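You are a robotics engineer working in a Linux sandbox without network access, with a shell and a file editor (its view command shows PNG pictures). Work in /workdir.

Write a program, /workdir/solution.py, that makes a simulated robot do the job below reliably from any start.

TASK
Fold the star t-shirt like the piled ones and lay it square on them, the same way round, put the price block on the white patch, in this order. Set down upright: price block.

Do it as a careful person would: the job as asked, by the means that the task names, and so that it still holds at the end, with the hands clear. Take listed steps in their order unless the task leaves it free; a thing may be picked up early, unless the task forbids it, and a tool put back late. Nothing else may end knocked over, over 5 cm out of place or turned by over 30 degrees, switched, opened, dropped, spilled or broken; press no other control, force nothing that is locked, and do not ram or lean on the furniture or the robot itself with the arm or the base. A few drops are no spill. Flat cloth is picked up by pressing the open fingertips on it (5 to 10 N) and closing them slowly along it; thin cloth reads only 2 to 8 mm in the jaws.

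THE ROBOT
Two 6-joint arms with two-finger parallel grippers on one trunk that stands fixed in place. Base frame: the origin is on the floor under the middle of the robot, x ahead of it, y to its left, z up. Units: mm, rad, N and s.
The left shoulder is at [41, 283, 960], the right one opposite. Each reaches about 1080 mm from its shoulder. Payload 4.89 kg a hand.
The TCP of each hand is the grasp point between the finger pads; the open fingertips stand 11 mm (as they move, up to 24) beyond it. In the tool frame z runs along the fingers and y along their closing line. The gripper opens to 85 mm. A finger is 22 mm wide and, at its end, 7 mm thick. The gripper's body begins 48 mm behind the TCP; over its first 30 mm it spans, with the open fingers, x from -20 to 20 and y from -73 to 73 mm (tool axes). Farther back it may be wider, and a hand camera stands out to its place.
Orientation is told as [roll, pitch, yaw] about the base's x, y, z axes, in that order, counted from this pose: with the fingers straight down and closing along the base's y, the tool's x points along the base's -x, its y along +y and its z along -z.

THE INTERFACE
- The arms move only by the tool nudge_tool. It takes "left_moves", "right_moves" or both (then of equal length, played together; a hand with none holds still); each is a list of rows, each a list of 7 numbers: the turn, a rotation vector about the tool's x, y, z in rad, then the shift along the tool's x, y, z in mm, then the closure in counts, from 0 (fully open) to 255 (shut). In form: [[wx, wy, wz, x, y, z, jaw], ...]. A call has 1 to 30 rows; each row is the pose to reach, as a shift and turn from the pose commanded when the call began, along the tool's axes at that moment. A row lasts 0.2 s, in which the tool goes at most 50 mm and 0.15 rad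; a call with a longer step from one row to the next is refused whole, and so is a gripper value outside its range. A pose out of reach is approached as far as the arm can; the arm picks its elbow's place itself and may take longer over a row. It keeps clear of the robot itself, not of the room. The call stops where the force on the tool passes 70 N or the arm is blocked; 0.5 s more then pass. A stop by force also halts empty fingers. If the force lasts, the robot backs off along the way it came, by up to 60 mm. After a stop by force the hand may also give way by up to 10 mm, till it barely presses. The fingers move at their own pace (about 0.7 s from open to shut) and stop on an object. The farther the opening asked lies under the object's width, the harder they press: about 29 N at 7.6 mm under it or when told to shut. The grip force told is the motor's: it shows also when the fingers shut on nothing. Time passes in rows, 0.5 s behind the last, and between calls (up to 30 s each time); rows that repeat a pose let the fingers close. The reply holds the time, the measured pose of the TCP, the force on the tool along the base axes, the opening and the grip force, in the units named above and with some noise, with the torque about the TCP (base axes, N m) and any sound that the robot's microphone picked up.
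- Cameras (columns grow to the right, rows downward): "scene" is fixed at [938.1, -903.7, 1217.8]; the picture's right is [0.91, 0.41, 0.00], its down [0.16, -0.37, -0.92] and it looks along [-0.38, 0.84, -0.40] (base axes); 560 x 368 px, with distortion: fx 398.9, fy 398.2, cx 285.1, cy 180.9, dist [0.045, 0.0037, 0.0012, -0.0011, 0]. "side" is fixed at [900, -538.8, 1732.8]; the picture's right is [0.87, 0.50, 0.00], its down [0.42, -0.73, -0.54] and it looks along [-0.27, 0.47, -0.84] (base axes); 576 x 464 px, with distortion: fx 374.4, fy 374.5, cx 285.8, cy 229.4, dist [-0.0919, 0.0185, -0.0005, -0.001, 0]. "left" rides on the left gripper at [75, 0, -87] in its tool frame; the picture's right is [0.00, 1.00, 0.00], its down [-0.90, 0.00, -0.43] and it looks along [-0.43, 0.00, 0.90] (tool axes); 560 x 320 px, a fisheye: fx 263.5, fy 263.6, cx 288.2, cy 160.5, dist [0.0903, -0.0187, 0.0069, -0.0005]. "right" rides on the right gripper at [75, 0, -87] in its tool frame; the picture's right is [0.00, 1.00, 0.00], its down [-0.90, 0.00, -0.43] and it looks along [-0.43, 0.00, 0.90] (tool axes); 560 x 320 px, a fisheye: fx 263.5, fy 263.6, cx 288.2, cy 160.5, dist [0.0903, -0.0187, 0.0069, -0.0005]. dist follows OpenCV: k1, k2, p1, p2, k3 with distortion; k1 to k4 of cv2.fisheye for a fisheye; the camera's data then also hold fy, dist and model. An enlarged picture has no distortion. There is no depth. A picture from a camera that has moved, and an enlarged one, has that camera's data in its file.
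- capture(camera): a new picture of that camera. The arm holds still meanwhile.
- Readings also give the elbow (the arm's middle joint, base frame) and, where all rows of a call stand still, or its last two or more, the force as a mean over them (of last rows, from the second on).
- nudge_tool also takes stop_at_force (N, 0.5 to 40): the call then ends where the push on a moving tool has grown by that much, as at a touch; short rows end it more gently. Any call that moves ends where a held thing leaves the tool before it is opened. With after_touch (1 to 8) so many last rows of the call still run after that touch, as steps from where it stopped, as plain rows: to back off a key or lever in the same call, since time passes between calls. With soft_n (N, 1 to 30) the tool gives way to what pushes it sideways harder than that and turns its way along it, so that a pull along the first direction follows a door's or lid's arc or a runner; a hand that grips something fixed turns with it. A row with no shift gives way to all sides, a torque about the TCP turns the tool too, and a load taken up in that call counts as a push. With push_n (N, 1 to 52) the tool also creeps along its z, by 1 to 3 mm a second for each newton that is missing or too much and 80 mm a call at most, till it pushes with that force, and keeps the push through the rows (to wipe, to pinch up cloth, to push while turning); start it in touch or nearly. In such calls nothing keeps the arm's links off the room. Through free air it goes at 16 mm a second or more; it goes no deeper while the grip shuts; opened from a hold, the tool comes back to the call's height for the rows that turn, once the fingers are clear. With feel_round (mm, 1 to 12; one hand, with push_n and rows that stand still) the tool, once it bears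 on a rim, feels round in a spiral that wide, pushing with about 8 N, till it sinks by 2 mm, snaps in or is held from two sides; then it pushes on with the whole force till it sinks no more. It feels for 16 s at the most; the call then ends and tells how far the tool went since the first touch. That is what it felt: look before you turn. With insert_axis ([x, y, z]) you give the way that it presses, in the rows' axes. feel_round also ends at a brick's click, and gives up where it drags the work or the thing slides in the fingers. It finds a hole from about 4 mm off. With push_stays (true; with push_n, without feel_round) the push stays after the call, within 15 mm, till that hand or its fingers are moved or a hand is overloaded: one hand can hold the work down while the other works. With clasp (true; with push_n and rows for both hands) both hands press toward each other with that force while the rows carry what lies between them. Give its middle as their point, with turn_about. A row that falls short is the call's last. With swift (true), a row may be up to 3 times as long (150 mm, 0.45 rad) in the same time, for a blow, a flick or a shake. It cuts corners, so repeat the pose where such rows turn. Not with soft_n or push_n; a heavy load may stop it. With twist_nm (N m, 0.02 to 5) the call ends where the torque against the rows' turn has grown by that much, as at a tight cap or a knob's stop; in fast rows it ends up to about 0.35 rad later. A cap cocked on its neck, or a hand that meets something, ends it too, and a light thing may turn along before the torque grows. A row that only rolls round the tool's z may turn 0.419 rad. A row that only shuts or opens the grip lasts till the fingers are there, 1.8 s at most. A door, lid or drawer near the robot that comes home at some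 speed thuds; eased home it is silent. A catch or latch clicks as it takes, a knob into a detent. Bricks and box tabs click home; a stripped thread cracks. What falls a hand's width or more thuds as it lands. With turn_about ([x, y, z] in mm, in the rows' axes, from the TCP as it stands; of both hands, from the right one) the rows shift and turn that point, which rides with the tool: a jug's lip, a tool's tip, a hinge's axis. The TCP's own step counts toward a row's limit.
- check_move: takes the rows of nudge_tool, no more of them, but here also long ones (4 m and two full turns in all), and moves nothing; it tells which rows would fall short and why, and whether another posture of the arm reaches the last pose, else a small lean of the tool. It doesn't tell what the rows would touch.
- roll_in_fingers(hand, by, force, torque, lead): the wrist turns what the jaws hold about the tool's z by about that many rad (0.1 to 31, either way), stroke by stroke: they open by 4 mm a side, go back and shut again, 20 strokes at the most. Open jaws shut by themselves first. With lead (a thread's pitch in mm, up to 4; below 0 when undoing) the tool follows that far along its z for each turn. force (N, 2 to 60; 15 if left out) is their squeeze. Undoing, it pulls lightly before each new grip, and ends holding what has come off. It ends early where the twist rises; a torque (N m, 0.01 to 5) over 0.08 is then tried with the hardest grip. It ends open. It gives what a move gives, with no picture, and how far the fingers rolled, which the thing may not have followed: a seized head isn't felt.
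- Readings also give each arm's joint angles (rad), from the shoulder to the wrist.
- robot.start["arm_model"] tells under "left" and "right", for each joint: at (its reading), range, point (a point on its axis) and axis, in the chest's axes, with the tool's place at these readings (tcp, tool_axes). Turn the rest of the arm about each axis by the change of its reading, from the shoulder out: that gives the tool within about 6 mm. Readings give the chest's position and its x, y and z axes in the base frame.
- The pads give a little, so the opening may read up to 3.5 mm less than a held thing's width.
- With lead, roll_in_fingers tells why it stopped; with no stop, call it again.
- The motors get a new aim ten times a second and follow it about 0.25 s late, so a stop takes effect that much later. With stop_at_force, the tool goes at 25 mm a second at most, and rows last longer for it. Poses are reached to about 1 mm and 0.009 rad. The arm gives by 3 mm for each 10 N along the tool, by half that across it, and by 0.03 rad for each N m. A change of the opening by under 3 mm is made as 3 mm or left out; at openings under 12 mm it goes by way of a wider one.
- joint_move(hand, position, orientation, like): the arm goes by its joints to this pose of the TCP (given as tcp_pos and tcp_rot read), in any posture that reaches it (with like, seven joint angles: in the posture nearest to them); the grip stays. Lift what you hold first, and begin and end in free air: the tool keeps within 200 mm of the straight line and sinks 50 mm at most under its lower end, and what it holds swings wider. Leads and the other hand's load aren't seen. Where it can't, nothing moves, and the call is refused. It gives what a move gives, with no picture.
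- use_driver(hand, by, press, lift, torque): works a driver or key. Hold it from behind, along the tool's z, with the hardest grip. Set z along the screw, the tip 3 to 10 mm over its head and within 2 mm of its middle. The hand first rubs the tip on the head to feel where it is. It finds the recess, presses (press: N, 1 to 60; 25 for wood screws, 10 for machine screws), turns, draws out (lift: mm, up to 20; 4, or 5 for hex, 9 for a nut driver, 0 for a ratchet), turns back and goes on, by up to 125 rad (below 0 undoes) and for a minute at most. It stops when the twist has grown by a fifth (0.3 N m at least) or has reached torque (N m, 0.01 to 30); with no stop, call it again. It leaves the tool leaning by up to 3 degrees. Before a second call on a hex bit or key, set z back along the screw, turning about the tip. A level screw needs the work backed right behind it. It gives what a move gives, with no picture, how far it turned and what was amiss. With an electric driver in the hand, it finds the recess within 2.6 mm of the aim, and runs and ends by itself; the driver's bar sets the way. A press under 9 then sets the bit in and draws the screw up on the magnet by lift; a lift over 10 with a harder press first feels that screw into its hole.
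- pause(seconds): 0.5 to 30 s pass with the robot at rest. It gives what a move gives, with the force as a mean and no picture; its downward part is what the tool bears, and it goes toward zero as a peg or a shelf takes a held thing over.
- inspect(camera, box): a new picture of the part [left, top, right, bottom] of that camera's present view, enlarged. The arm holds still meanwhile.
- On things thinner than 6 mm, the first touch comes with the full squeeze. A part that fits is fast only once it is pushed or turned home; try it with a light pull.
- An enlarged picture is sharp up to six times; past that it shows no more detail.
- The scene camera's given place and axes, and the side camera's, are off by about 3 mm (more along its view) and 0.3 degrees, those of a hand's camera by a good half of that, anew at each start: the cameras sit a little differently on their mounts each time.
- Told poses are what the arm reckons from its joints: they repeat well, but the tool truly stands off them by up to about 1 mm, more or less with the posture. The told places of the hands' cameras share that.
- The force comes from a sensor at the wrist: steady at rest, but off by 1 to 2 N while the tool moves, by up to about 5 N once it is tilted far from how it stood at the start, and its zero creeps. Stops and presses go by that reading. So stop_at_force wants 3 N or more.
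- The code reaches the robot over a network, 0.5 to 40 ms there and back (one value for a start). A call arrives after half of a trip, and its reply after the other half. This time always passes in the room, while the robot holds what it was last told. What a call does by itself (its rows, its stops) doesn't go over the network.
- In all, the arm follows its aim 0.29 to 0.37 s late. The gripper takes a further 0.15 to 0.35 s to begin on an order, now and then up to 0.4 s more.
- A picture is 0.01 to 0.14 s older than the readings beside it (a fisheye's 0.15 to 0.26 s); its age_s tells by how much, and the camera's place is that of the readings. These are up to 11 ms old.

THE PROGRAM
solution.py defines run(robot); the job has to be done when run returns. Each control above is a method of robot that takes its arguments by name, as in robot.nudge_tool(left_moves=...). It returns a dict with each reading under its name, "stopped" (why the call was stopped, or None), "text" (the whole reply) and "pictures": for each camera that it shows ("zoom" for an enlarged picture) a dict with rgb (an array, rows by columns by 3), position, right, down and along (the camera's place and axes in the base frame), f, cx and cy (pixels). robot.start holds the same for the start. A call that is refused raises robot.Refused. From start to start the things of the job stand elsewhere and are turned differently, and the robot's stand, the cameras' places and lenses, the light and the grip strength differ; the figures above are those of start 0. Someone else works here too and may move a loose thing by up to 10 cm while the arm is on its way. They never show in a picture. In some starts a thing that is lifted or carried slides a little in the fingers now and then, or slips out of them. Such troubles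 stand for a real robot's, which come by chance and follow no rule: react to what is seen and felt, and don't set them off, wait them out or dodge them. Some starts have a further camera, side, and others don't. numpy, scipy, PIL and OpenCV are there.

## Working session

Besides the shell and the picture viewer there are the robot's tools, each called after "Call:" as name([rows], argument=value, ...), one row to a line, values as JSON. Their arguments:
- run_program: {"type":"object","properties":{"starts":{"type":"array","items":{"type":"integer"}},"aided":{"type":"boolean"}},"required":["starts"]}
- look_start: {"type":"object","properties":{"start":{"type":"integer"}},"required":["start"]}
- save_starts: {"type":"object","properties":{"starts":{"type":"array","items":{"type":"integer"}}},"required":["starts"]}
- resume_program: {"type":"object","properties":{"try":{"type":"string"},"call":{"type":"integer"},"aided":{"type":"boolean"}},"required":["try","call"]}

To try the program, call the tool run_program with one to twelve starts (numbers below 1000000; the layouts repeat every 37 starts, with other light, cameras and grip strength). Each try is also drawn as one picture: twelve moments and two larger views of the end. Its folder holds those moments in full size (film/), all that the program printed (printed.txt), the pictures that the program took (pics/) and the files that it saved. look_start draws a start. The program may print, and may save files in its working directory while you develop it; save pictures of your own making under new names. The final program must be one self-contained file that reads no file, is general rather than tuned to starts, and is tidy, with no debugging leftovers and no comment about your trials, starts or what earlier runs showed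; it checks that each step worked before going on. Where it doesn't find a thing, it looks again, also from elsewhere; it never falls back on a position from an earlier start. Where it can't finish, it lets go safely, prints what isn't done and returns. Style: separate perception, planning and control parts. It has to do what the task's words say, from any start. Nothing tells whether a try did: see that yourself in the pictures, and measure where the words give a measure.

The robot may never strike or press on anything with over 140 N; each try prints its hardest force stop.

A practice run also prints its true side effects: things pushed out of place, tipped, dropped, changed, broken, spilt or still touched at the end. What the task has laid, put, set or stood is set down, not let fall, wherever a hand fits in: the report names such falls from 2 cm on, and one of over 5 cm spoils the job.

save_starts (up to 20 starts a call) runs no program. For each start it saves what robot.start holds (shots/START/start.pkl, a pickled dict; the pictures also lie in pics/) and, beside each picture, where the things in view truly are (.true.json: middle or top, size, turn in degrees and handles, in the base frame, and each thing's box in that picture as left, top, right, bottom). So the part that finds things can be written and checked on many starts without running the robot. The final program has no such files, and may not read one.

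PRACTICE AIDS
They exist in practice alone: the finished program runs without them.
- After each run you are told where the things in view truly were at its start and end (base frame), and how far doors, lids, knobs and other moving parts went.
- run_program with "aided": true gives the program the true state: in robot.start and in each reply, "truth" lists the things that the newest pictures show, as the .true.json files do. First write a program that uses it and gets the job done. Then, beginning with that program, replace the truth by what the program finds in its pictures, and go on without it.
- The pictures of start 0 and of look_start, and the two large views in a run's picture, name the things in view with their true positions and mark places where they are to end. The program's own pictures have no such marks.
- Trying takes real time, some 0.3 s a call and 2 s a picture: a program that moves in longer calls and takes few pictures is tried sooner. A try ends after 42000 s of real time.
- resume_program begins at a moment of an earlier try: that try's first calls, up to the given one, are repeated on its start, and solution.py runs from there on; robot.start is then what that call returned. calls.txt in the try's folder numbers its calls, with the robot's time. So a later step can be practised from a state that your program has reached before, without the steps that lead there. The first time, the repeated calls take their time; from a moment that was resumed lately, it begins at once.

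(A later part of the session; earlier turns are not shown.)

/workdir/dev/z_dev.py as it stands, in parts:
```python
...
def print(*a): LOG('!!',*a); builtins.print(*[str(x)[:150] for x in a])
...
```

```bash
cd /workdir; cat dev/f5_job.py
```

```text
# --------------------------------------------------------------------------
# The job
# --------------------------------------------------------------------------

LOOKOUTS = [{"left": (510, 400, 1310), "right": (510, -200, 1310)},
            {"left": (600, 150, 1310), "right": (600, -350, 1310)},
            {"left": (520, 600, 1310), "right": (560, 100, 1310)}]
PASSES, LAYS, MISFIT_LIMIT = 10, 3, 24.0


class Job:
    def __init__(self, robot):
        self.rig = Rig(robot)
        self.arms, self.site = self.rig.arms, Site()
        self.better_hold = None  # a place to take the lying shirt by, once one is known

    # Looking

    def look(self, hand, frame, u_range, v_range, z=0.0, step=1.5, swing=0.0):
        """A top view from a hand's camera. The other hand makes way unless it holds something."""
        corners = np.array([frame.point(u, v, z) for u in u_range for v in v_range])
        ways = {hand: [view_from_above(self.arms[hand], corners, self.site.table.angle + swing)]}
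        if not self.rig.holds(OTHER[hand]):
            ways[OTHER[hand]] = [parking(self.arms, self.site.table, OTHER[hand])]
        self.rig.move(ways, rest=2)
        margin = np.array([-20, 20])
        return TopView(self.rig.enlarge(hand, corners), frame, u_range + margin, v_range + margin, z, step)

    def seek(self, what, find, hand, *where):
        """What a finder makes of a top view, looking from other sides till it finds something."""
        reason = ""
        for swing in (0.0, 0.45, -0.45):
            try:
                found = find(self.look(hand, *where, swing=swing))
            except Trouble as trouble:
                found, reason = None, f": {trouble}"
            if found is not None:
                return found
        raise Trouble(f"{what} is not to be seen{reason}")

    def sight_board(self):
        for lookout in LOOKOUTS:
            self.rig.move({h: [(np.array(lookout[h], float), tool_frame(0, 0.2), JAW_WIDTH)] for h in HANDS}, rest=2)
            found = find_board([self.rig.capture(h) for h in HANDS])
            if found:
                return found
        raise Trouble("the pile and the white patch are not to be seen")

    def locate_pile(self):
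        site = self.site
        site.pile, site.pile_size, site.pile_shirt = self.seek(
            "the pile", find_pile, "right", site.pile, (-140, 140), (-130, 130))

    def locate_tub(self):
        site = self.site
        site.tub = self.seek("the tub", find_tub, "left", site.table, (10, 410), (350, site.table_end + 50), TUB_HEIGHT, 2.0)

    def locate_shirt(self, v_range, about):
        """The frame of the shirt that lies chest up on the table, and its rim in that frame."""
        def find(view):
            shirt = find_star(view, about)
            return shirt and (shirt, Silhouette(view).rim_in(shirt))

        return self.seek("the star", find, "left", self.site.table, (0, 400), v_range, 6)

    def survey(self):
        site = self.site
        board, star_height = self.sight_board()
        site.table = Frame(at_height(board.origin, self.rig.feel_height("right", board.point(60, 210, 12))), board.angle)
        site.patch = Frame(site.table.point(0, 0, BOARD_HEIGHT), board.angle)
        site.pile = Frame(site.patch.point(170, 0, star_height + 5), board.angle)
        edge = self.seek("the table's edge", find_edge, "left", site.table, (-140, 0), (170, 520), 0, 2.0)
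        site.table = edge.at(0, edge.local(board.origin)[1])
        leftwards = site.table.at(0, 0, -np.pi / 2)
        end = self.seek("the table's end", find_edge, "left", leftwards, (-1000, -650), (40, 440), 0, 2.0)
        site.table_end = site.table.local(end.origin)[1]
        self.locate_pile()
        self.locate_tub()
        site.tub_home = site.tub

    # The tub

    def slide_tub(self, goal):
        rig, site = self.rig, self.site
        for _ in range(4):
            if dist(site.tub.origin, goal.origin) < 20 and abs(wrap(site.tub.angle - goal.angle)) < 0.15:
                return
            (p, rot), (q, end_rot) = wall_grips(self.arms["left"], [site.tub, goal])
            try:
                rig.move({"left": [(p + 110 * UP, rot, 34), (p + 40 * UP,)]})
                if not rig.move({"left": [(p,)]}, stop_at_force=8):
                    rig.carry({"left": [(p - UP, rot, 0)]}, rest=3)
                    rig.carry({"left": [(p + 2 * UP,), (q + 2 * UP, end_rot), (q,)]})
            except Trouble as trouble:
                print(f"The tub: {trouble}.")
            rig.let_go(["left"], 30)
            self.locate_tub()
        raise Trouble("the tub does not go where it should")

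    def make_room(self):
        self.slide_tub(self.site.tub_aside())

    def return_tub(self):
        self.locate_tub()
        self.slide_tub(self.site.tub_home)

    # The shirt

    def take_from_tub(self):
        """Takes the shirt with the left hand if it is heaped in the tub; returns whether it was."""
        rig, site = self.rig, self.site
        view = self.look("left", site.tub, (-130, 130), (-150, 150), 40)
        heap = Silhouette(view, view.beyond(site.tub, TUB_SIZE) < 0)
        if heap.area < 12000:
            return False
        p = heap.middle()
        rot = tool_frame(site.table.angle, least_tilt(self.arms["left"], p, site.table.angle) or 0.0)
        for height in (58, 42, 30):
            rig.move({"left": [(p + 165 * UP, rot, 52), (p + height * UP,), (p + (height - 1) * UP, None, 0)]}, rest=4)
            if rig.holds("left"):
                return True
        raise Trouble("the fingers get no hold of the heap")

    def pick_up(self):
        """Takes the shirt from the tub, the table or the pile; returns the hand that holds it."""
        site, near = self.site, self.better_hold
        self.better_hold = None
        if near is None and self.take_from_tub():
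            return "left"
        view = self.look("left", site.table, (10, 450), (-280, site.table_end), 10, 2.5)
        shirt = Silhouette(view, view.beyond(site.pile, site.pile_size) > 40)
        if shirt.area > 5000:
            hand, pinch = pick_up_pinch(self.arms, site, shirt, site.table.point(150, 600) if near is None else near)
        else:
            shoulder = site.pile.point(60, 55, 20)
            hand, pinch = "right", Pinch(shoulder, self.arms["right"].outward(shoulder), 40)
        if not self.rig.pinch({hand: pinch}):
            raise Trouble("the fingers get no hold of the shirt")
        return hand

    def hold_up(self, hand, other_waypoint):
        """Lifts the shirt to where it hangs free, while the other hand makes way."""
        arm, tip, place = self.arms[hand], self.rig.tip(hand), hanging_place(self.arms, self.site.table)
        way = [lean(arm, place.point(0, 0, HANG_HEIGHT), tool_frame(arm.outward(place.origin)), 1.2)]
        if tip[2] < place.origin[2] + 330:
            way.insert(0, lean(arm, at_height(tip, place.origin[2] + 340), tool_frame(arm.outward(tip)), 0.5))
        self.rig.move({hand: way, OTHER[hand]: [other_waypoint]})

    def take_lowest(self, hand):
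        """The hand takes the lowest tip of the shirt that hangs from the other. Returns how far down that was."""
        rig, top = self.rig, self.rig.tip(OTHER[hand])
        direction = self.arms[hand].outward(top)
        rot = tool_frame(direction, 1.3)
        for guess in (360, 280, 440):
            if not rig.holds(OTHER[hand]):
                raise Trouble("the shirt slipped out of a hand")
            tip, pics = top - guess * UP, []
            for swing, rest in (-0.55, 9), (0.45, 2), (0.0, 2):
                rig.move({hand: [view_from_beside(at_height(top, tip[2]), direction + SIDE[hand] * swing)]}, rest=rest)
                pics.append(rig.capture(hand))
                if len(pics) > 1 and (tip := lowest_tip(pics, top, self.site.table.origin[2] + 70)) is None:
                    break
            else:
                p, ahead = tip + 15 * UP, rot[:, 2]
                rig.move({hand: [(p - 110 * ahead - 45 * UP, rot, 80), (p + 2 * ahead - 28 * UP,), (p + 2 * ahead,),
                                 (p - 3 * ahead, None, 0)]}, rest=4)
                if rig.holds(hand):
                    return dist(top, tip)
                rig.move({hand: [(p - 6 * ahead, None, 70), (p - 120 * ahead,)]})
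        raise Trouble("the fingers get no hold of the lowest tip")

    def take_corners(self, first):
        """Passes the shirt to the other hand and back by its lowest tips. Returns how far apart those are."""
        rig, table, second = self.rig, self.site.table, OTHER[first]
        self.hold_up(first, parking(self.arms, table, second))
        length = self.take_lowest(second)
        place = hanging_place(self.arms, table)
        rig.carry(way_through(self.arms, [(abreast(place, 0, 420, 0.8 * length), 0.9)]), 240)
        p = rig.aim[first][0]
        rig.move({first: [(p + UP, None, JAW_WIDTH)]}, rest=2)
        self.hold_up(second, (p - 220 * heading(self.arms[first].outward(place.origin)) + 40 * SIDE[first] * table.v,))
        return self.take_lowest(first)

    def lay_askew(self, length):
        """Lays the shirt down by two corners. The left hand keeps its hem corner; returns the shirt's frame."""
        rig, table = self.rig, self.site.table
        spread, lay = askew_lay(self.arms, table, hanging_place(self.arms, table), min(450, length + 20))
        rig.carry(spread, 240, rest=1)
        rig.carry(lay)
        right_end = rig.tip("right")
        rig.let_go(["right"], 45)
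        silhouette = self.seek("the shirt", Silhouette, "right", table, (-10, 330), (140, 580), 5)
        shirt, share = silhouette.fit(outline(-ARMPIT, SHOULDER))
        _, mirrored = silhouette.fit(outline(-SHOULDER, ARMPIT))
        if mirrored > max(share, 0.8):
            self.better_hold = right_end
            raise Trouble("the hem corner was in the right hand")
        if share < 0.85:
            raise Trouble("the hands did not hold opposite corners")
        return shirt

    def lay_flat(self, shirt):
        """Takes the shoulder above the held hem corner and spreads the shirt by that side."""
        rig, table = self.rig, self.site.table
        shoulder = Pinch(shirt.point(-66, -145, 2), wrap(shirt.angle + np.pi), 30, apart=1)
        if not rig.pinch({"right": shoulder}):
            raise Trouble("the fingers get no hold of the shoulder")
        lift, lay = flat_lay(self.arms, table, {"left": (rig.tip("left"), tool_frame(table.angle)),
                                                "right": (rig.tip("right"), tool_frame(shoulder.direction, shoulder.tilt))})
        rig.carry(lift, 240, rest=3)
        rig.carry(lay)
        rig.let_go(HANDS, 45)

    def double_up(self):
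        """Folds the hem half of the spread shirt under its chest half. Returns the frame of the fold."""
        rig, table = self.rig, self.site.table
        for _ in range(2):
            self.better_hold = table.point(450, 700)  # the far hem corner, by which a shirt on its chest turns over
            shirt, rim = self.locate_shirt((130, 610), table.angle - np.pi / 2)
            self.better_hold = table.point(-100, 700)
            pinches = waist_pinches(table, shirt, rim)
            self.better_hold = None
            if rig.pinch(pinches):
                ways = rig.first_clear(half_lay(self.arms, table, shirt, pinches))
                rig.carry({h: way[:3] for h, way in ways.items()}, rest=4)
                rig.carry({h: way[3:] for h, way in ways.items()}, 170)
                left, right = map(rig.tip, HANDS)
                rig.let_go(HANDS, 22)
                return Frame((left + right) / 2, bearing(left - right) - np.pi / 2)
            rig.let_go(HANDS, 32)
        raise Trouble("the fingers get no hold of the waist")

    def lay_on_pile(self, fold):
        """Lays the doubled shirt on the pile, turning both of its sides under on the way."""
        rig, site = self.rig, self.site
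        self.locate_pile()
        for _ in range(2):
            shirt, rim = self.locate_shirt(site.table.local(fold.origin)[1] + np.array([-280, 80]), fold.angle)
            found = find_waist_fold(rim)
            if found is None:
                raise Trouble("it is not evenly doubled")
            slope, waist = found
            pinches = side_pinches(shirt, waist + slope * SIDE_FOLD)
            aside = pinches["left"].point - 60 * shirt.u + 165 * UP
            rig.move({"left": [lean(self.arms["left"], aside, tool_frame(shirt.angle, 0.3), gap=34)]})
            if rig.pinch(pinches):
                break
            rig.let_go(HANDS, 40)
        else:
            raise Trouble("the fingers get no hold of the side fold")
        rise, carry, end = pile_lay(self.arms, site, shirt, pinches, waist)
        rig.carry(rig.first_clear(rise))
        ways = rig.first_clear(carry)
        rig.carry({h: way[:6] for h, way in ways.items()}, rest=6)
        rig.carry({h: way[6:8] for h, way in ways.items()}, 150, rest=1)
        rig.carry({h: way[8:] for h, way in ways.items()}, 150)
        if dist(rig.tip("right"), end) < 12:
            rig.let_go(HANDS, 26)
        else:
            rig.let_go(["left"], 26)
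            rig.carry({"right": [lean(self.arms["right"], end, rig.aim["right"][1])]}, 100)
            rig.let_go(["right"], 26)

    def keep_one_hold(self):
        """Opens the hands but for one that holds the shirt and may keep it. Returns that hand, or None."""
        keeper = next((h for h in HANDS if self.rig.holds(h) and self.better_hold is None), None)
        others = [h for h in HANDS if h != keeper and self.rig.opening[h] < 60]
        if others:
            self.rig.let_go(others, 60)
        return keeper

    def fold_shirt(self):
        site, lays = self.site, 0
        for _ in range(PASSES):
            try:
                length = self.take_corners(self.keep_one_hold() or self.pick_up())
                self.lay_flat(self.lay_askew(length))
                self.lay_on_pile(self.double_up())
                lays += 1
                off = self.seek("the pile", lambda view: misfit(view, site), "right", site.pile, (-140, 140), (-120, 120), 25)
                if off <= MISFIT_LIMIT:
                    return
                if lays == LAYS:
                    print(f"Not done well: the shirt lies on the pile, but {off:.0f} mm off.")
                    return
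                raise Trouble(f"it lies {off:.0f} mm off the pile")
            except Trouble as trouble:
                print(f"The shirt is taken up anew: {trouble}.")
        raise Trouble("it did not come out right")

    # The price block

    def move_block(self, block):
        """Carries the block to the patch, low and lengthwise, so that it would not tip if it slipped."""
        rig, patch, arm = self.rig, self.site.patch, self.arms["right"]
        p, rot = block_grip(arm, block, patch.angle + np.pi / 2)
        q, end_rot = block_grip(arm, patch, patch.angle + np.pi / 2)
        rig.move({"right": [(p + 90 * UP, rot, 56)]}, rest=2)
        around = [block.point(u, v, BLOCK_HEIGHT) for u in (-60, 60) for v in (-60, 60)]
        again = find_block(TopView(rig.enlarge("right", around), block, (-60, 60), (-60, 60), BLOCK_HEIGHT))
        if again is None or dist(again.origin, block.origin) > 10:
            raise Trouble("it is no longer where it was seen")
        rig.move({"right": [(p + 32 * UP,)]})
        if rig.move({"right": [(p,)]}, stop_at_force=5):
            raise Trouble("the fingers met something")
        rig.carry({"right": [(p, rot, 0)]}, rest=4)
        if abs(rig.gap("right") - BLOCK_SIZE[0]) > 6:
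            raise Trouble("the fingers do not hold it across its width")
        over = q + 24 * UP
        rig.carry({"right": [(at_height(p, over[2]),), (over + patch.local(p)[1] * patch.v, end_rot), (over,)]}, 120, rest=1)
        rig.move({"right": [(q - 3 * UP,)]}, 25, stop_at_force=4)

    def set_down_block(self):
        """Opens the right hand, first lowering what it may hold till that stands."""
        rig = self.rig
        p = rig.aim["right"][0]
        if rig.holds("right") and abs(rig.state["right_wrist_force"][2]) < 3 and p[2] > self.site.patch.origin[2] + 40:
            rig.move({"right": [(at_height(p, self.site.table.origin[2] + BLOCK_HEIGHT - 5),)]}, 25, stop_at_force=4)
        rig.let_go(["right"], 56)

    def place_block(self):
        site = self.site
        site.patch = self.seek("the white patch", find_patch, "right", site.patch, (-80, 80), (-90, 90), 0, 1.0)
        for _ in range(6):
            block = site.on_support(
                self.seek("the price block", find_block, "right", site.table, (0, 300), (-320, 110), BLOCK_HEIGHT + 4))
            if site.on_patch(block):
                return
            try:
                self.move_block(block)
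            except Trouble as trouble:
                print(f"The price block: {trouble}.")
            self.set_down_block()
        raise Trouble("it does not come to stand on the patch")

    # Ending

    def withdraw(self):
        """Lays down the shirt if a hand still has it, and takes both hands out of the way."""
        self.better_hold = None
        hand, table = self.keep_one_hold(), self.site.table
        if hand:
            self.hold_up(hand, parking(self.arms, table, OTHER[hand]))
            place = hanging_place(self.arms, table).point(0, 0, 50)
            self.rig.move({hand: [lean(self.arms[hand], place, tool_frame(self.arms[hand].outward(place)))]}, 150)
            self.rig.let_go([hand], 60)
        self.rig.move({h: [parking(self.arms, table, h)] for h in HANDS})


def succeeds(step, what):
    try:
        step()
    except Trouble as trouble:
        print(f"Not done: {what}, as {trouble}.")
        return False
    return True


def run(robot):
    job = Job(robot)
    if not succeeds(job.survey, "the whole job"):
        return
    folded = succeeds(job.make_room, "folding the shirt") and succeeds(job.fold_shirt, "folding the shirt")
    if not folded:
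        print("Not done: placing the price block, which comes after the shirt.")
        succeeds(job.withdraw, "laying the shirt down")
    succeeds(job.return_tub, "putting the tub back")
    if folded:
        succeeds(job.place_block, "placing the price block")
    succeeds(job.withdraw, "taking the hands away")
```

```bash
cd /workdir; cat dev/z_dev.py; cat dev/fake2.py; cat dev/build.sh; cat dev/lib.py; cat dev/grid.py
```

```text
# ---- development hooks ----
import time, pickle, os, traceback, builtins
_log=open('log.txt','w',buffering=1); _T0=time.time(); _N=[0]; _J=[None]
def LOG(*a): _log.write(' '.join(str(np.round(x,1).tolist() if isinstance(x,np.ndarray) else round(float(x),2) if isinstance(x,float) else x) for x in a)+'\n')
def print(*a): LOG('!!',*a); builtins.print(*[str(x)[:150] for x in a])
def START(): return int(os.getcwd().split('start')[-1].split('_')[0])
def SAVE(tag,**kw):
    os.makedirs('d',exist_ok=True); _N[0]+=1
    def pack(x):
        if isinstance(x,dict): return {k:(cv2.imencode('.png',v)[1].tobytes() if k=='rgb' else pack(v)) for k,v in x.items()}
        if isinstance(x,(list,tuple)): return [pack(v) for v in x]
        if isinstance(x,Frame): return {'origin':x.origin,'angle':x.angle}
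        return x
    pickle.dump(pack(kw),open(f'd/{_N[0]:03d}_{tag}.pkl','wb'))
def STAR(rig): return next((t for t in rig.state.get('truth') or [] if 'star' in t['name']),None)
def _wrap(owner,name,after=None,before=None):
    f=owner[name] if isinstance(owner,dict) else getattr(owner,name)
    def g(*a,**k):
        if before: before(*a,**k)
        r=f(*a,**k)
        if after:
            try: after(r,*a,**k)
            except Exception: LOG('hook',name,traceback.format_exc()[-200:])
        return r
    owner.__setitem__(name,g) if isinstance(owner,dict) else setattr(owner,name,g)
def _trace(s,rig,control,**k):
    if control=='nudge_tool':
        hs=[h for h in HANDS if h+'_moves' in k]
        LOG(f"   t={s['t']} r={time.time()-_T0:.0f} n={len(k[hs[0]+'_moves'])}",*[f"{h[0]}:{np.round(s[h+'_tcp_pos']).astype(int).tolist()} F{s[h+'_wrist_force']} gap {s[h+'_finger_gap']}" for h in hs],(s['stopped'] or '')[:90],s['text'][max(0,s['text'].find('short')-100):][:250] if 'short' in s.get('text','') else '')
    if control=='check_move' and 'short' in s['text']: LOG('   check',s['text'][:160])
    if control=='inspect': rig.ZOOM=s['pictures']['zoom']
    if control=='capture': rig.WHOLE=s['pictures'][k['camera']]; rig.TRUTH=s.get('truth')
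_wrap(Rig,'_call',_trace)
_STAGE=['']
def _stage(n):
    def b(job,*a,**k): _STAGE[0]=n; _J[0]=job; LOG('==',n)
    _wrap(Job,n,before=b)
for _n in 'survey make_room return_tub pick_up take_corners lay_askew lay_flat double_up lay_on_pile place_block withdraw'.split(): _stage(_n)
def _looked(view,job,hand,frame,ur,vr,z=0.0,step=1.5,swing=0.0):
    rig=job.rig; T=job.site.table; SAVE(_STAGE[0],pic=rig.ZOOM,frame=frame,ur=ur,vr=vr,z=z,step=step,truth=rig.TRUTH,T=T)
    t=STAR(rig)
    if t and _STAGE[0] in('lay_askew','double_up','lay_on_pile'): LOG('   truth',np.round(T.local(np.array(t['own_corners']+[t['neck']]))).astype(int).tolist(),t['lies_open'],'top',t['top_z']-740)
_wrap(Job,'look',_looked)
def _fr(F): return None if F is None else (np.round(F.origin).astype(int).tolist(),round(float(np.degrees(F.angle)),1))
def _sought(r,job,what,*a): LOG('seek',what,_fr(r) if isinstance(r,Frame) else [_fr(x) if isinstance(x,Frame) else np.round(x).tolist() if np.size(x)<3 else '' for x in r] if isinstance(r,tuple) else r if isinstance(r,float) else '')
_wrap(Job,'seek',_sought)
_wrap(Rig,'feel_height',lambda r,*a:LOG('height',r))
_G=globals()
_wrap(_G,'find_board',lambda r,pics:(SAVE('board',pics=pics),LOG('board',r and (_fr(r[0]),round(r[1])))))
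def _tip(r,pics,top,floor):
    if len(pics)==3 or r is None:
        rig=_J[0].rig; t=STAR(rig); SAVE('hang',pics=pics,top=top,truth=t,tip=r)
        if r is None: return LOG('TIP none')
        if t: oc=np.array(t['own_corners']); i=int(np.linalg.norm(oc-r,axis=1).argmin()); LOG('TIP',i,r-oc[i],round(dist(top,r)),(top[2]-oc[:,2]))
        else: LOG('TIP ?',round(dist(top,r)))
_wrap(_G,'lowest_tip',_tip)
_wrap(Silhouette,'fit',lambda r,*a:LOG('fit',float(r[1]),_fr(r[0])))
_wrap(_G,'waist_pinches',lambda r,T,S,rim:LOG('flat hem',rim[np.abs(rim[:,1])<60,0].min(),[S.local(p.point) for p in r.values()]))
_wrap(_G,'find_waist_fold',lambda r,rim:LOG('half waist',r and np.array(r)*[100,1],'top',rim[np.abs(rim[:,1])<100,0].max(),'end',rim[np.abs(rim[:,1]+112)<11,0].max(),'b',rim[:,1].min(),rim[:,1].max()))
_wrap(Rig,'pinch',lambda r,rig,ps:LOG('pinch',r,{h:round(float(p.tilt),2) for h,p in ps.items()}))
_wrap(Rig,'first_clear',lambda r,rig,c:LOG('tilts',{h:round(float(np.arccos(-w[-1][1][2,2])),2) for h,w in r.items()}))
def _misfit(r,view,site):
    rig=_J[0].rig; P=site.pile; S=find_star(view,P.angle); rim=Silhouette(view).rim_in(P); t=STAR(rig)
    LOG('PILED',float(r),'star',S and site.pile_shirt.local(S.point(-161,0))+[161,0],S and float(np.degrees(S.angle-P.angle)),'rim',rim.min(0),rim.max(0))
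    if t:
        LOG('PILED truth',np.round(P.local(np.array(t['corners']))).astype(int).tolist(),t.get('size'),'top',t['top_z']-P.origin[2],'neck',P.local(t['neck']),[(P.local(x['centre']),x['yaw']) for x in rig.state['truth'] if 'folded' in x['name']][:0])
    SAVE('piled',pic=rig.ZOOM,frame=P,ur=(-140,140),vr=(-140,140),z=25,step=1.5,truth=t,T=site.table)
    SNAP('end',[P.point(a,b,c) for a in(-130,130) for b in(-110,110) for c in(-48,50)])
_wrap(_G,'misfit',_misfit)
def SNAP(tag,pts,cam='scene'):
    robot=_J[0].rig.robot; v=robot.capture(camera=cam)['pictures'][cam]; px=project(v,pts); size=np.array(v['rgb'].shape[1::-1])
    low=np.clip(px.min(0)-10,0,size-30); high=np.clip(px.max(0)+10,low+30,size)
    SAVE(tag,pic=robot.inspect(camera=cam,box=[int(x) for x in(*low,*high)])['pictures']['zoom'])
_run=run
def run(robot):
    try:
        if 'EXPERIMENT' in _G: EXPERIMENT()
        _run(robot)
    except Exception: print(traceback.format_exc()[-140:]); LOG(traceback.format_exc())
"""kinematic stub for the final structure"""
import sys,os,json,glob,numpy as np
_a=sys.argv; sys.argv=sys.argv[:1]
src=open('/workdir/dev/fake.py').read(); exec(src[:src.index('def hook(s)')].replace("exec(open('/workdir/dev/p1_geom.py').read())","exec(open('/workdir/dev/f1_geom.py').read())"))
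def truth(i):
    th={}
    for f in glob.glob(f'/workdir/shots/{i%37}/pics/*.true.json'):
        for t in json.load(open(f))['things']: th[t['name']]=t
    return th
class Robot(Fake):
    def check_move(s,left_moves=None,right_moves=None):
        f=lambda m:m and [x for a,b in zip([[0]*7]+m[:-1],m) for x in((np.array(a)+b)/2,b)]
        return Fake.check_move(s,f(left_moves),f(right_moves))
    def nudge_tool(s,left_moves=None,right_moves=None,**o):
        k={'push_n':1} if 'push_n' in o else {}
        r=Fake.nudge_tool(s,left_moves,right_moves,**k); s.st['right_wrist_force']=r['right_wrist_force']=[0,0,5 if k else 0]
        if s.ns['_STAGE'][0]=='place_block' and r['right_finger_gap']<5: s.st['right_finger_gap']=r['right_finger_gap']=26
        r['text']=''; return r
for i in map(int,_a[1:]):
    d=f'/workdir/tmp/fake/x_start{i}'; os.makedirs(d,exist_ok=True); os.chdir(d)
    ns={}; exec(compile(open('/workdir/solution.py').read(),'solution.py','exec'),ns)
    ns['SAVE']=lambda *a,**k:None; ns['print']=ns['LOG']
    F=ns['Frame']; th=truth(i); pa=th['white patch']; B=F(pa['top'],np.radians(pa['yaw']+90)); A=np.pi/4 if abs(B.angle)>0.5 else 0
    T=F([*pa['top'][:2],740],A).at(-60,0); J=ns['_J']
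    tub=th.get('white tub') or dict(centre=th['blue star t-shirt']['centre'],yaw=np.degrees(A)-90+(i*17%50-25)); home=F([*tub['centre'][:2],740],A+wrap(np.radians(tub['yaw']+90)-A,np.pi))
    cnt={}
    def n(k): cnt[k]=cnt.get(k,0)+1; return cnt[k]
    ns['find_board']=lambda pics:(F(B.origin-[0,0,4],B.angle),35)
    ns['Rig'].feel_height0=ns['Rig'].feel_height; ns['Rig'].feel_height=lambda r,h,p:(r.feel_height0(h,p),740.)[1]
    ns['find_edge']=lambda v:T.at(0,300) if n('e')==1 else T.at(200,865,-np.pi/2)
    P=F(B.point(169,-5,40),B.angle); ns['find_pile']=lambda v:(P,np.array([220,184]),P.at(117,0))
    ns['find_tub']=lambda v:[home,J[0].site.tub_aside() if J[0].site.tub_home else 0][n('t') in(2,3)]
    ns['find_patch']=lambda v:B
    b=th['price block']; blk=F([*b['centre'][:2],740],A+wrap(np.radians(b['yaw']+90)-A,np.pi))
    ns['find_block']=lambda v:blk if n('b')<3 else B
    ns['misfit']=lambda v,s:5.0 if n('m')>int(os.environ.get('REDO',0)) else 40.
    ns['lowest_tip']=lambda pics,top,fl:top-[0,0,270 if (n('h')-1)//2%2==0 else 440]+[10,10,0]
    def star(v,about): return v.frame.under(T.point(150,165),about-v.frame.angle) if ns['_STAGE'][0]=='double_up' else G[0].at(224,0)
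    G=[None]; _h=ns['half_lay']
    _d=ns['Job'].double_up
    def du(j): f=_d(j); G[0]=T.under(f.origin,f.angle-T.angle).at(0,-8); ns['LOG']('tilts fold',T.local(f.origin).round(),round(f.angle-T.angle+np.pi/2,2)); return f
    ns['Job'].double_up=du; ns['find_star']=star
    class Sil:
        def __init__(s,v,within=True): s.view=v; s.area=25000 if n('s')==1 else 0
        def middle(s): return J[0].site.tub.origin
        def fit(s,shape):
            l,r=J[0].rig.tip('left'),ENDS[0]; phi=bearing(l-r)-np.pi/2-T.angle
            return T.under((l+r)/2,phi).at(-180,-135,np.radians(-139)),(1.0 if n('f')%2 else 0.5)
        def rim_in(s,f):
            lo=-435 if ns['_STAGE'][0]=='double_up' else -224; t=np.linspace(0,1,120)
            return np.vstack([np.c_[lo*t,t*0+158],np.c_[lo*t,t*0-140],np.c_[t*0+lo,-140+298*t],np.c_[t*0-5,-140+298*t]])
    ns['Silhouette']=Sil; ENDS=[None]; _l=ns['Rig'].let_go
    def lg(r,hs,gap): ENDS[0]=r.tip('right'); return _l(r,hs,gap)
    ns['Rig'].let_go=lg
    import time; t0=time.time(); r=Robot(i,ns); ns['PASSES']=1+int(os.environ.get('REDO',0)); ns['run'](r)
    log=open('log.txt').read().split('\n')
    print(i,'t',r.st['t'],'cpu',round(time.time()-t0),'bad',len(r.bad),r.bad[:3],[l[6:] for l in log if l.startswith('tilts')],[l for l in log if 'Not done' in l or 'anew' in l or l.startswith('The')],'\n'.join(log[-6:]) if any('Traceback' in l for l in log) else '',flush=True)
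#!/bin/bash
cd /workdir/dev; cat "$@" > ../solution.py; python3 -m py_compile ../solution.py && echo built
import pickle,glob,os,sys,json
import numpy as np,cv2
sys.path.insert(0,'/workdir/dev')
for f in('p1_geom.py','p2_cam.py'): exec(open('/workdir/dev/'+f).read())
from sheet import sheet
def unpack(x):
    if isinstance(x,dict):
        if set(x)=={'origin','angle'}: return Frame(x['origin'],x['angle'])
        return {k:(cv2.imdecode(np.frombuffer(v,np.uint8),1) if k=='rgb' else unpack(v)) for k,v in x.items()}
    if isinstance(x,list): return [unpack(v) for v in x]
    return x
def LD(f): return unpack(pickle.load(open(f,'rb')))
def G(run,tag): return sorted(glob.glob(f'/workdir/runs/{run}/d/*_{tag}.pkl'),key=lambda f:(f.split('/')[3][:3],int(f.split('start')[1].split('/')[0].split('_')[0]),f))
def name(f): return f.split('/')[3].replace('_start','/')+' '+os.path.basename(f)[:-4]
def bgr(p,txt=None):
    im=np.ascontiguousarray((p['rgb'] if isinstance(p,dict) else p)[:,:,::-1])
    if txt: cv2.putText(im,txt,(3,int(im.shape[1]/22)),0,im.shape[1]/700,(0,255,255),max(1,im.shape[1]//400))
    return im
def rectify(pic,T,ur,vr,z,res=1.5):
    U,V=np.meshgrid(np.arange(ur[1],ur[0],-res),np.arange(vr[1],vr[0],-res),indexing='ij')
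    q=project(pic,T.origin+U[...,None]*T.u+V[...,None]*T.v+UP*z).astype(np.float32)
    return cv2.remap(pic['rgb'],q[...,0],q[...,1],cv2.INTER_LINEAR)
def show(ims,cols,w): sheet(ims,'/workdir/tmp/s.jpg',cols,w,w)
def truth(i):
    th={}
    for f in glob.glob(f'/workdir/shots/{i%37}/pics/*.true.json'):
        for t in json.load(open(f))['things']: th[t['name']]=t
    return th
import sys; sys.path.insert(0,'/workdir/dev')
from lib import *
run=sys.argv[1]; starts=sys.argv[2].split(','); tags=sys.argv[3].split(','); w=int(sys.argv[4]) if len(sys.argv)>4 else 300
R={'strip':((-90,250),(120,620),745),'C':((-90,380),(90,640),743),'diag':((-90,330),(90,640),743),'half':((-90,260),(90,580),748),'packet':((-70,220),(290,640),752),'piled':((-150,150),(-170,170),800)}
ims=[]
if starts==['all']: starts=sorted((d.split('start')[1] for d in glob.glob(f'/workdir/runs/{run}_*')),key=lambda s:int(s.split('_')[0]))
for s in starts:
    for tag in tags:
        fs=G(f'{run}_start{s}',tag)
        if not fs: ims.append(np.zeros((w*2//3,w,3),np.uint8)); continue
        d=LD(fs[-1]); nm=f'{s} {tag}'
        im=rectify(d['pics'][1],d['T'],*R[tag][:2],R[tag][2],(R[tag][1][1]-R[tag][1][0])/w) if tag in R and 'T' in d else d['pics'][-1]['rgb']
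        k=min(w/im.shape[1],0.88*w/im.shape[0]); ims.append(bgr(cv2.resize(im,None,fx=k,fy=k,interpolation=cv2.INTER_AREA),nm))
show(ims,int(sys.argv[5]) if len(sys.argv)>5 else len(tags),w)
```

```bash
cd /workdir/dev; cat > x1.py <<'E'

def EXPERIMENT():
    global PASSES, LAYS
    PASSES, LAYS = 5, 1
E
./build.sh f1_geom.py f2_see.py f3_plan.py f4_rig.py f5_job.py z_dev.py x1.py; python3 -c "print([l+37*90 for l in (0,2,3,4,5,6,7,9,10,11,14,21)])"; cat sheet.py; cat fake.py | head -80
```

```text
built
[3330, 3332, 3333, 3334, 3335, 3336, 3337, 3339, 3340, 3341, 3344, 3351]
import sys,cv2,numpy as np,glob,os
def sheet(files,out,cols=3,w=560,h=None):
    ims=[]
    for f in files:
        im=cv2.imread(f) if isinstance(f,str) else f
        s=w/im.shape[1]
        if h: s=min(s,h/im.shape[0])
        im=cv2.resize(im,None,fx=s,fy=s,interpolation=cv2.INTER_AREA if s<1 else cv2.INTER_CUBIC)
        if isinstance(f,str): cv2.putText(im,os.path.basename(f)[:-4],(3,14),0,0.5,(0,255,255),1)
        ims.append(im)
    rows=[]
    for a in range(0,len(ims),cols):
        r=ims[a:a+cols]; H=max(i.shape[0] for i in r)
        row=np.zeros((H,w*cols,3),np.uint8)
        for k,i in enumerate(r): row[:i.shape[0],k*w:k*w+min(w,i.shape[1])]=i[:,:w]
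        rows.append(row)
    cv2.imwrite(out,np.vstack(rows))
if __name__=='__main__':
    cols=int(sys.argv[1]); w=int(sys.argv[2])
    sheet(sys.argv[3:],'/workdir/tmp/s.jpg',cols,w,w)
"""kinematic stub: runs solution.py without cloth, to catch code errors and unreachable rows"""
import sys,os,pickle,numpy as np,json,glob
from scipy.spatial.transform import Rotation
FD=np.diag([-1.,1,-1])
class Refused(Exception): pass
exec(open('/workdir/dev/p1_geom.py').read()); exec(open('/workdir/dev/clear.py').read())
RAD=np.array([16,21,19,3,57,49,25,44,88.])
def clearance(kin,pose):
    S=[]
    for h in kin:
        q=kin[h].solve(*pose[h])
        if q is None: return 999
        S.append(arm_spheres(*kin[h].forward(q)))
    r=RAD[S[0][1]]; return (np.linalg.norm(S[0][0][:,None]-S[1][0][None],axis=2)-r[:,None]-r[None]).min()
class Fake:
    Refused=Refused
    def __init__(s,i,ns):
        s.start=pickle.load(open(f'/workdir/shots/{i%37}/start.pkl','rb')); s.st={k:v for k,v in s.start.items() if k not in('pictures','arm_model')}
        s.ns=ns; s.st['stopped']=None
        s.kin={h:ns['Kinematics'](s.start['arm_model'][h],np.array(s.start['chest position'])) for h in('left','right')}
        s.pose={h:(np.array(s.st[h+'_tcp_pos'],float),Rotation.from_euler('xyz',s.st[h+'_tcp_rot']).as_matrix()@FD) for h in s.kin}
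        s.bad=[]; s.hook=None
    def low(s,moves):
        n=max(len(m) for m in moves.values() if m); out=[]
        for k in range(n):
            out.append(clearance(s.kin,{h:(p+R@np.array(moves[h][k][3:6]),R@Rotation.from_rotvec(moves[h][k][:3]).as_matrix()) if moves[h] else (p,R) for h,(p,R) in s.pose.items()}))
        return min(out)
    def check_move(s,left_moves=None,right_moves=None):
        c=s.low({'left':left_moves,'right':right_moves}); return {'text':'every row is in reach' if c>10 else f'short {c:.0f}'}
    def nudge_tool(s,left_moves=None,right_moves=None,swift=False,**o):
        c=s.low({'left':left_moves,'right':right_moves})
        if c<15: s.bad.append((round(s.st['t'],1),'near',round(c)))
        for h,m in(('left',left_moves),('right',right_moves)):
            if m is None: continue
            assert 1<=len(m)<=30
            p0,R0=s.pose[h]; pp,Rp=p0,R0
            if 'stop_at_force' in o: m=m[:max(1,len(m)//2)]
            for r in m:
                p=p0+R0@np.array(r[3:6]); R=R0@Rotation.from_rotvec(r[:3]).as_matrix()
                rv=Rotation.from_matrix(Rp.T@R).as_rotvec(); a=np.linalg.norm(rv); k=3 if swift else 1
                roll=np.linalg.norm(rv[:2])<1e-3 and np.linalg.norm(p-pp)<1e-3
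                assert np.linalg.norm(p-pp)<=50*k+1e-6 and a<=(0.419 if roll else 0.15*k)+1e-6,(h,np.linalg.norm(p-pp),a)
                if s.kin[h].solve(p,R) is None: s.bad.append((round(s.st['t'],1),h,p.round().tolist()))
                pp,Rp=p,R
            s.pose[h]=(p,R); s.st[h+'_tcp_pos']=p.tolist(); s.st[h+'_tcp_rot']=Rotation.from_matrix(R@FD).as_euler('xyz').tolist()
            s.st[h+'_finger_gap']=max(2.5,85*(1-r[6]/255)); n=len(m)
        s.st['t']=round(s.st['t']+0.2*n+0.5,1); return dict(s.st)
    def pic(s,camera):
        p=dict(s.start['pictures'].get(camera) or s.start['pictures']['scene'])
        if camera in s.pose:
            q,R=s.pose[camera]; p.update(position=q+R@[75,0,-87],right=R@[0,1,0],down=R@[-.9,0,-.43],along=R@[-.43,0,.9])
        return p
    def capture(s,camera):
        if s.hook: s.st['truth']=s.hook(s)
        return dict(s.st,pictures={camera:s.pic(camera)})
    def inspect(s,camera,box): return dict(s.st,pictures={'zoom':s.pic(camera)})
    def pause(s,seconds): s.st['t']+=seconds; return dict(s.st)
def hook(s):
    th,T=s.ns['setup'](None); E=s.ns['EDGE']; s.n=getattr(s,'n',0)
    held=[h for h in s.pose if s.st[h+'_finger_gap']<5]
    hi=[h for h in held if s.pose[h][0][2]>1150]
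    neck=T.point(E+400,325,741); cs=[T.point(a,325+b,750).tolist() for a in(E-26,E+200) for b in(-95,95)]
    if len(hi)==1:
        p=s.pose[hi[0]][0]; L=p[2]-740-180 if p[2]<1250 else 450
        oc=[p-[0,30,L-50],p-[0,-30,L-60],p-[10,10,L-20],p-[0,0,L]]
    elif held==['right']: p=s.pose['right'][0]; oc=[p,p,at_h(p+[269,340,0]),at_h(p)]
    else: oc=[T.point(E,325+159,741),T.point(E,325-159,741),T.point(E+295,547,741),T.point(E+295,103,741)]
    return [dict(name='star',own_corners=[list(x) for x in oc],neck=list(neck),lies_open=1,top_z=750.,corners=cs)]
def at_h(p): return np.array([p[0],p[1],741])
if __name__=='__main__':
    for i in map(int,sys.argv[1:]):
        d=f'/workdir/tmp/fake/x_start{i}'; os.makedirs(d,exist_ok=True); os.chdir(d)
        ns={}; exec(compile(open('/workdir/solution.py').read(),'solution.py','exec'),ns)
        ns['SAVE']=lambda *a,**k:None
        exec(open('/workdir/dev/fake_sil.py').read(),ns)
        r=Fake(i,ns); r.hook=hook; ns['run'](r)
        log=open('log.txt').read()
        print(i,'t',r.st['t'],'bad',len(r.bad),r.bad[:3],log[log.index('File')-20:][-400:] if 'File' in log else '')
```

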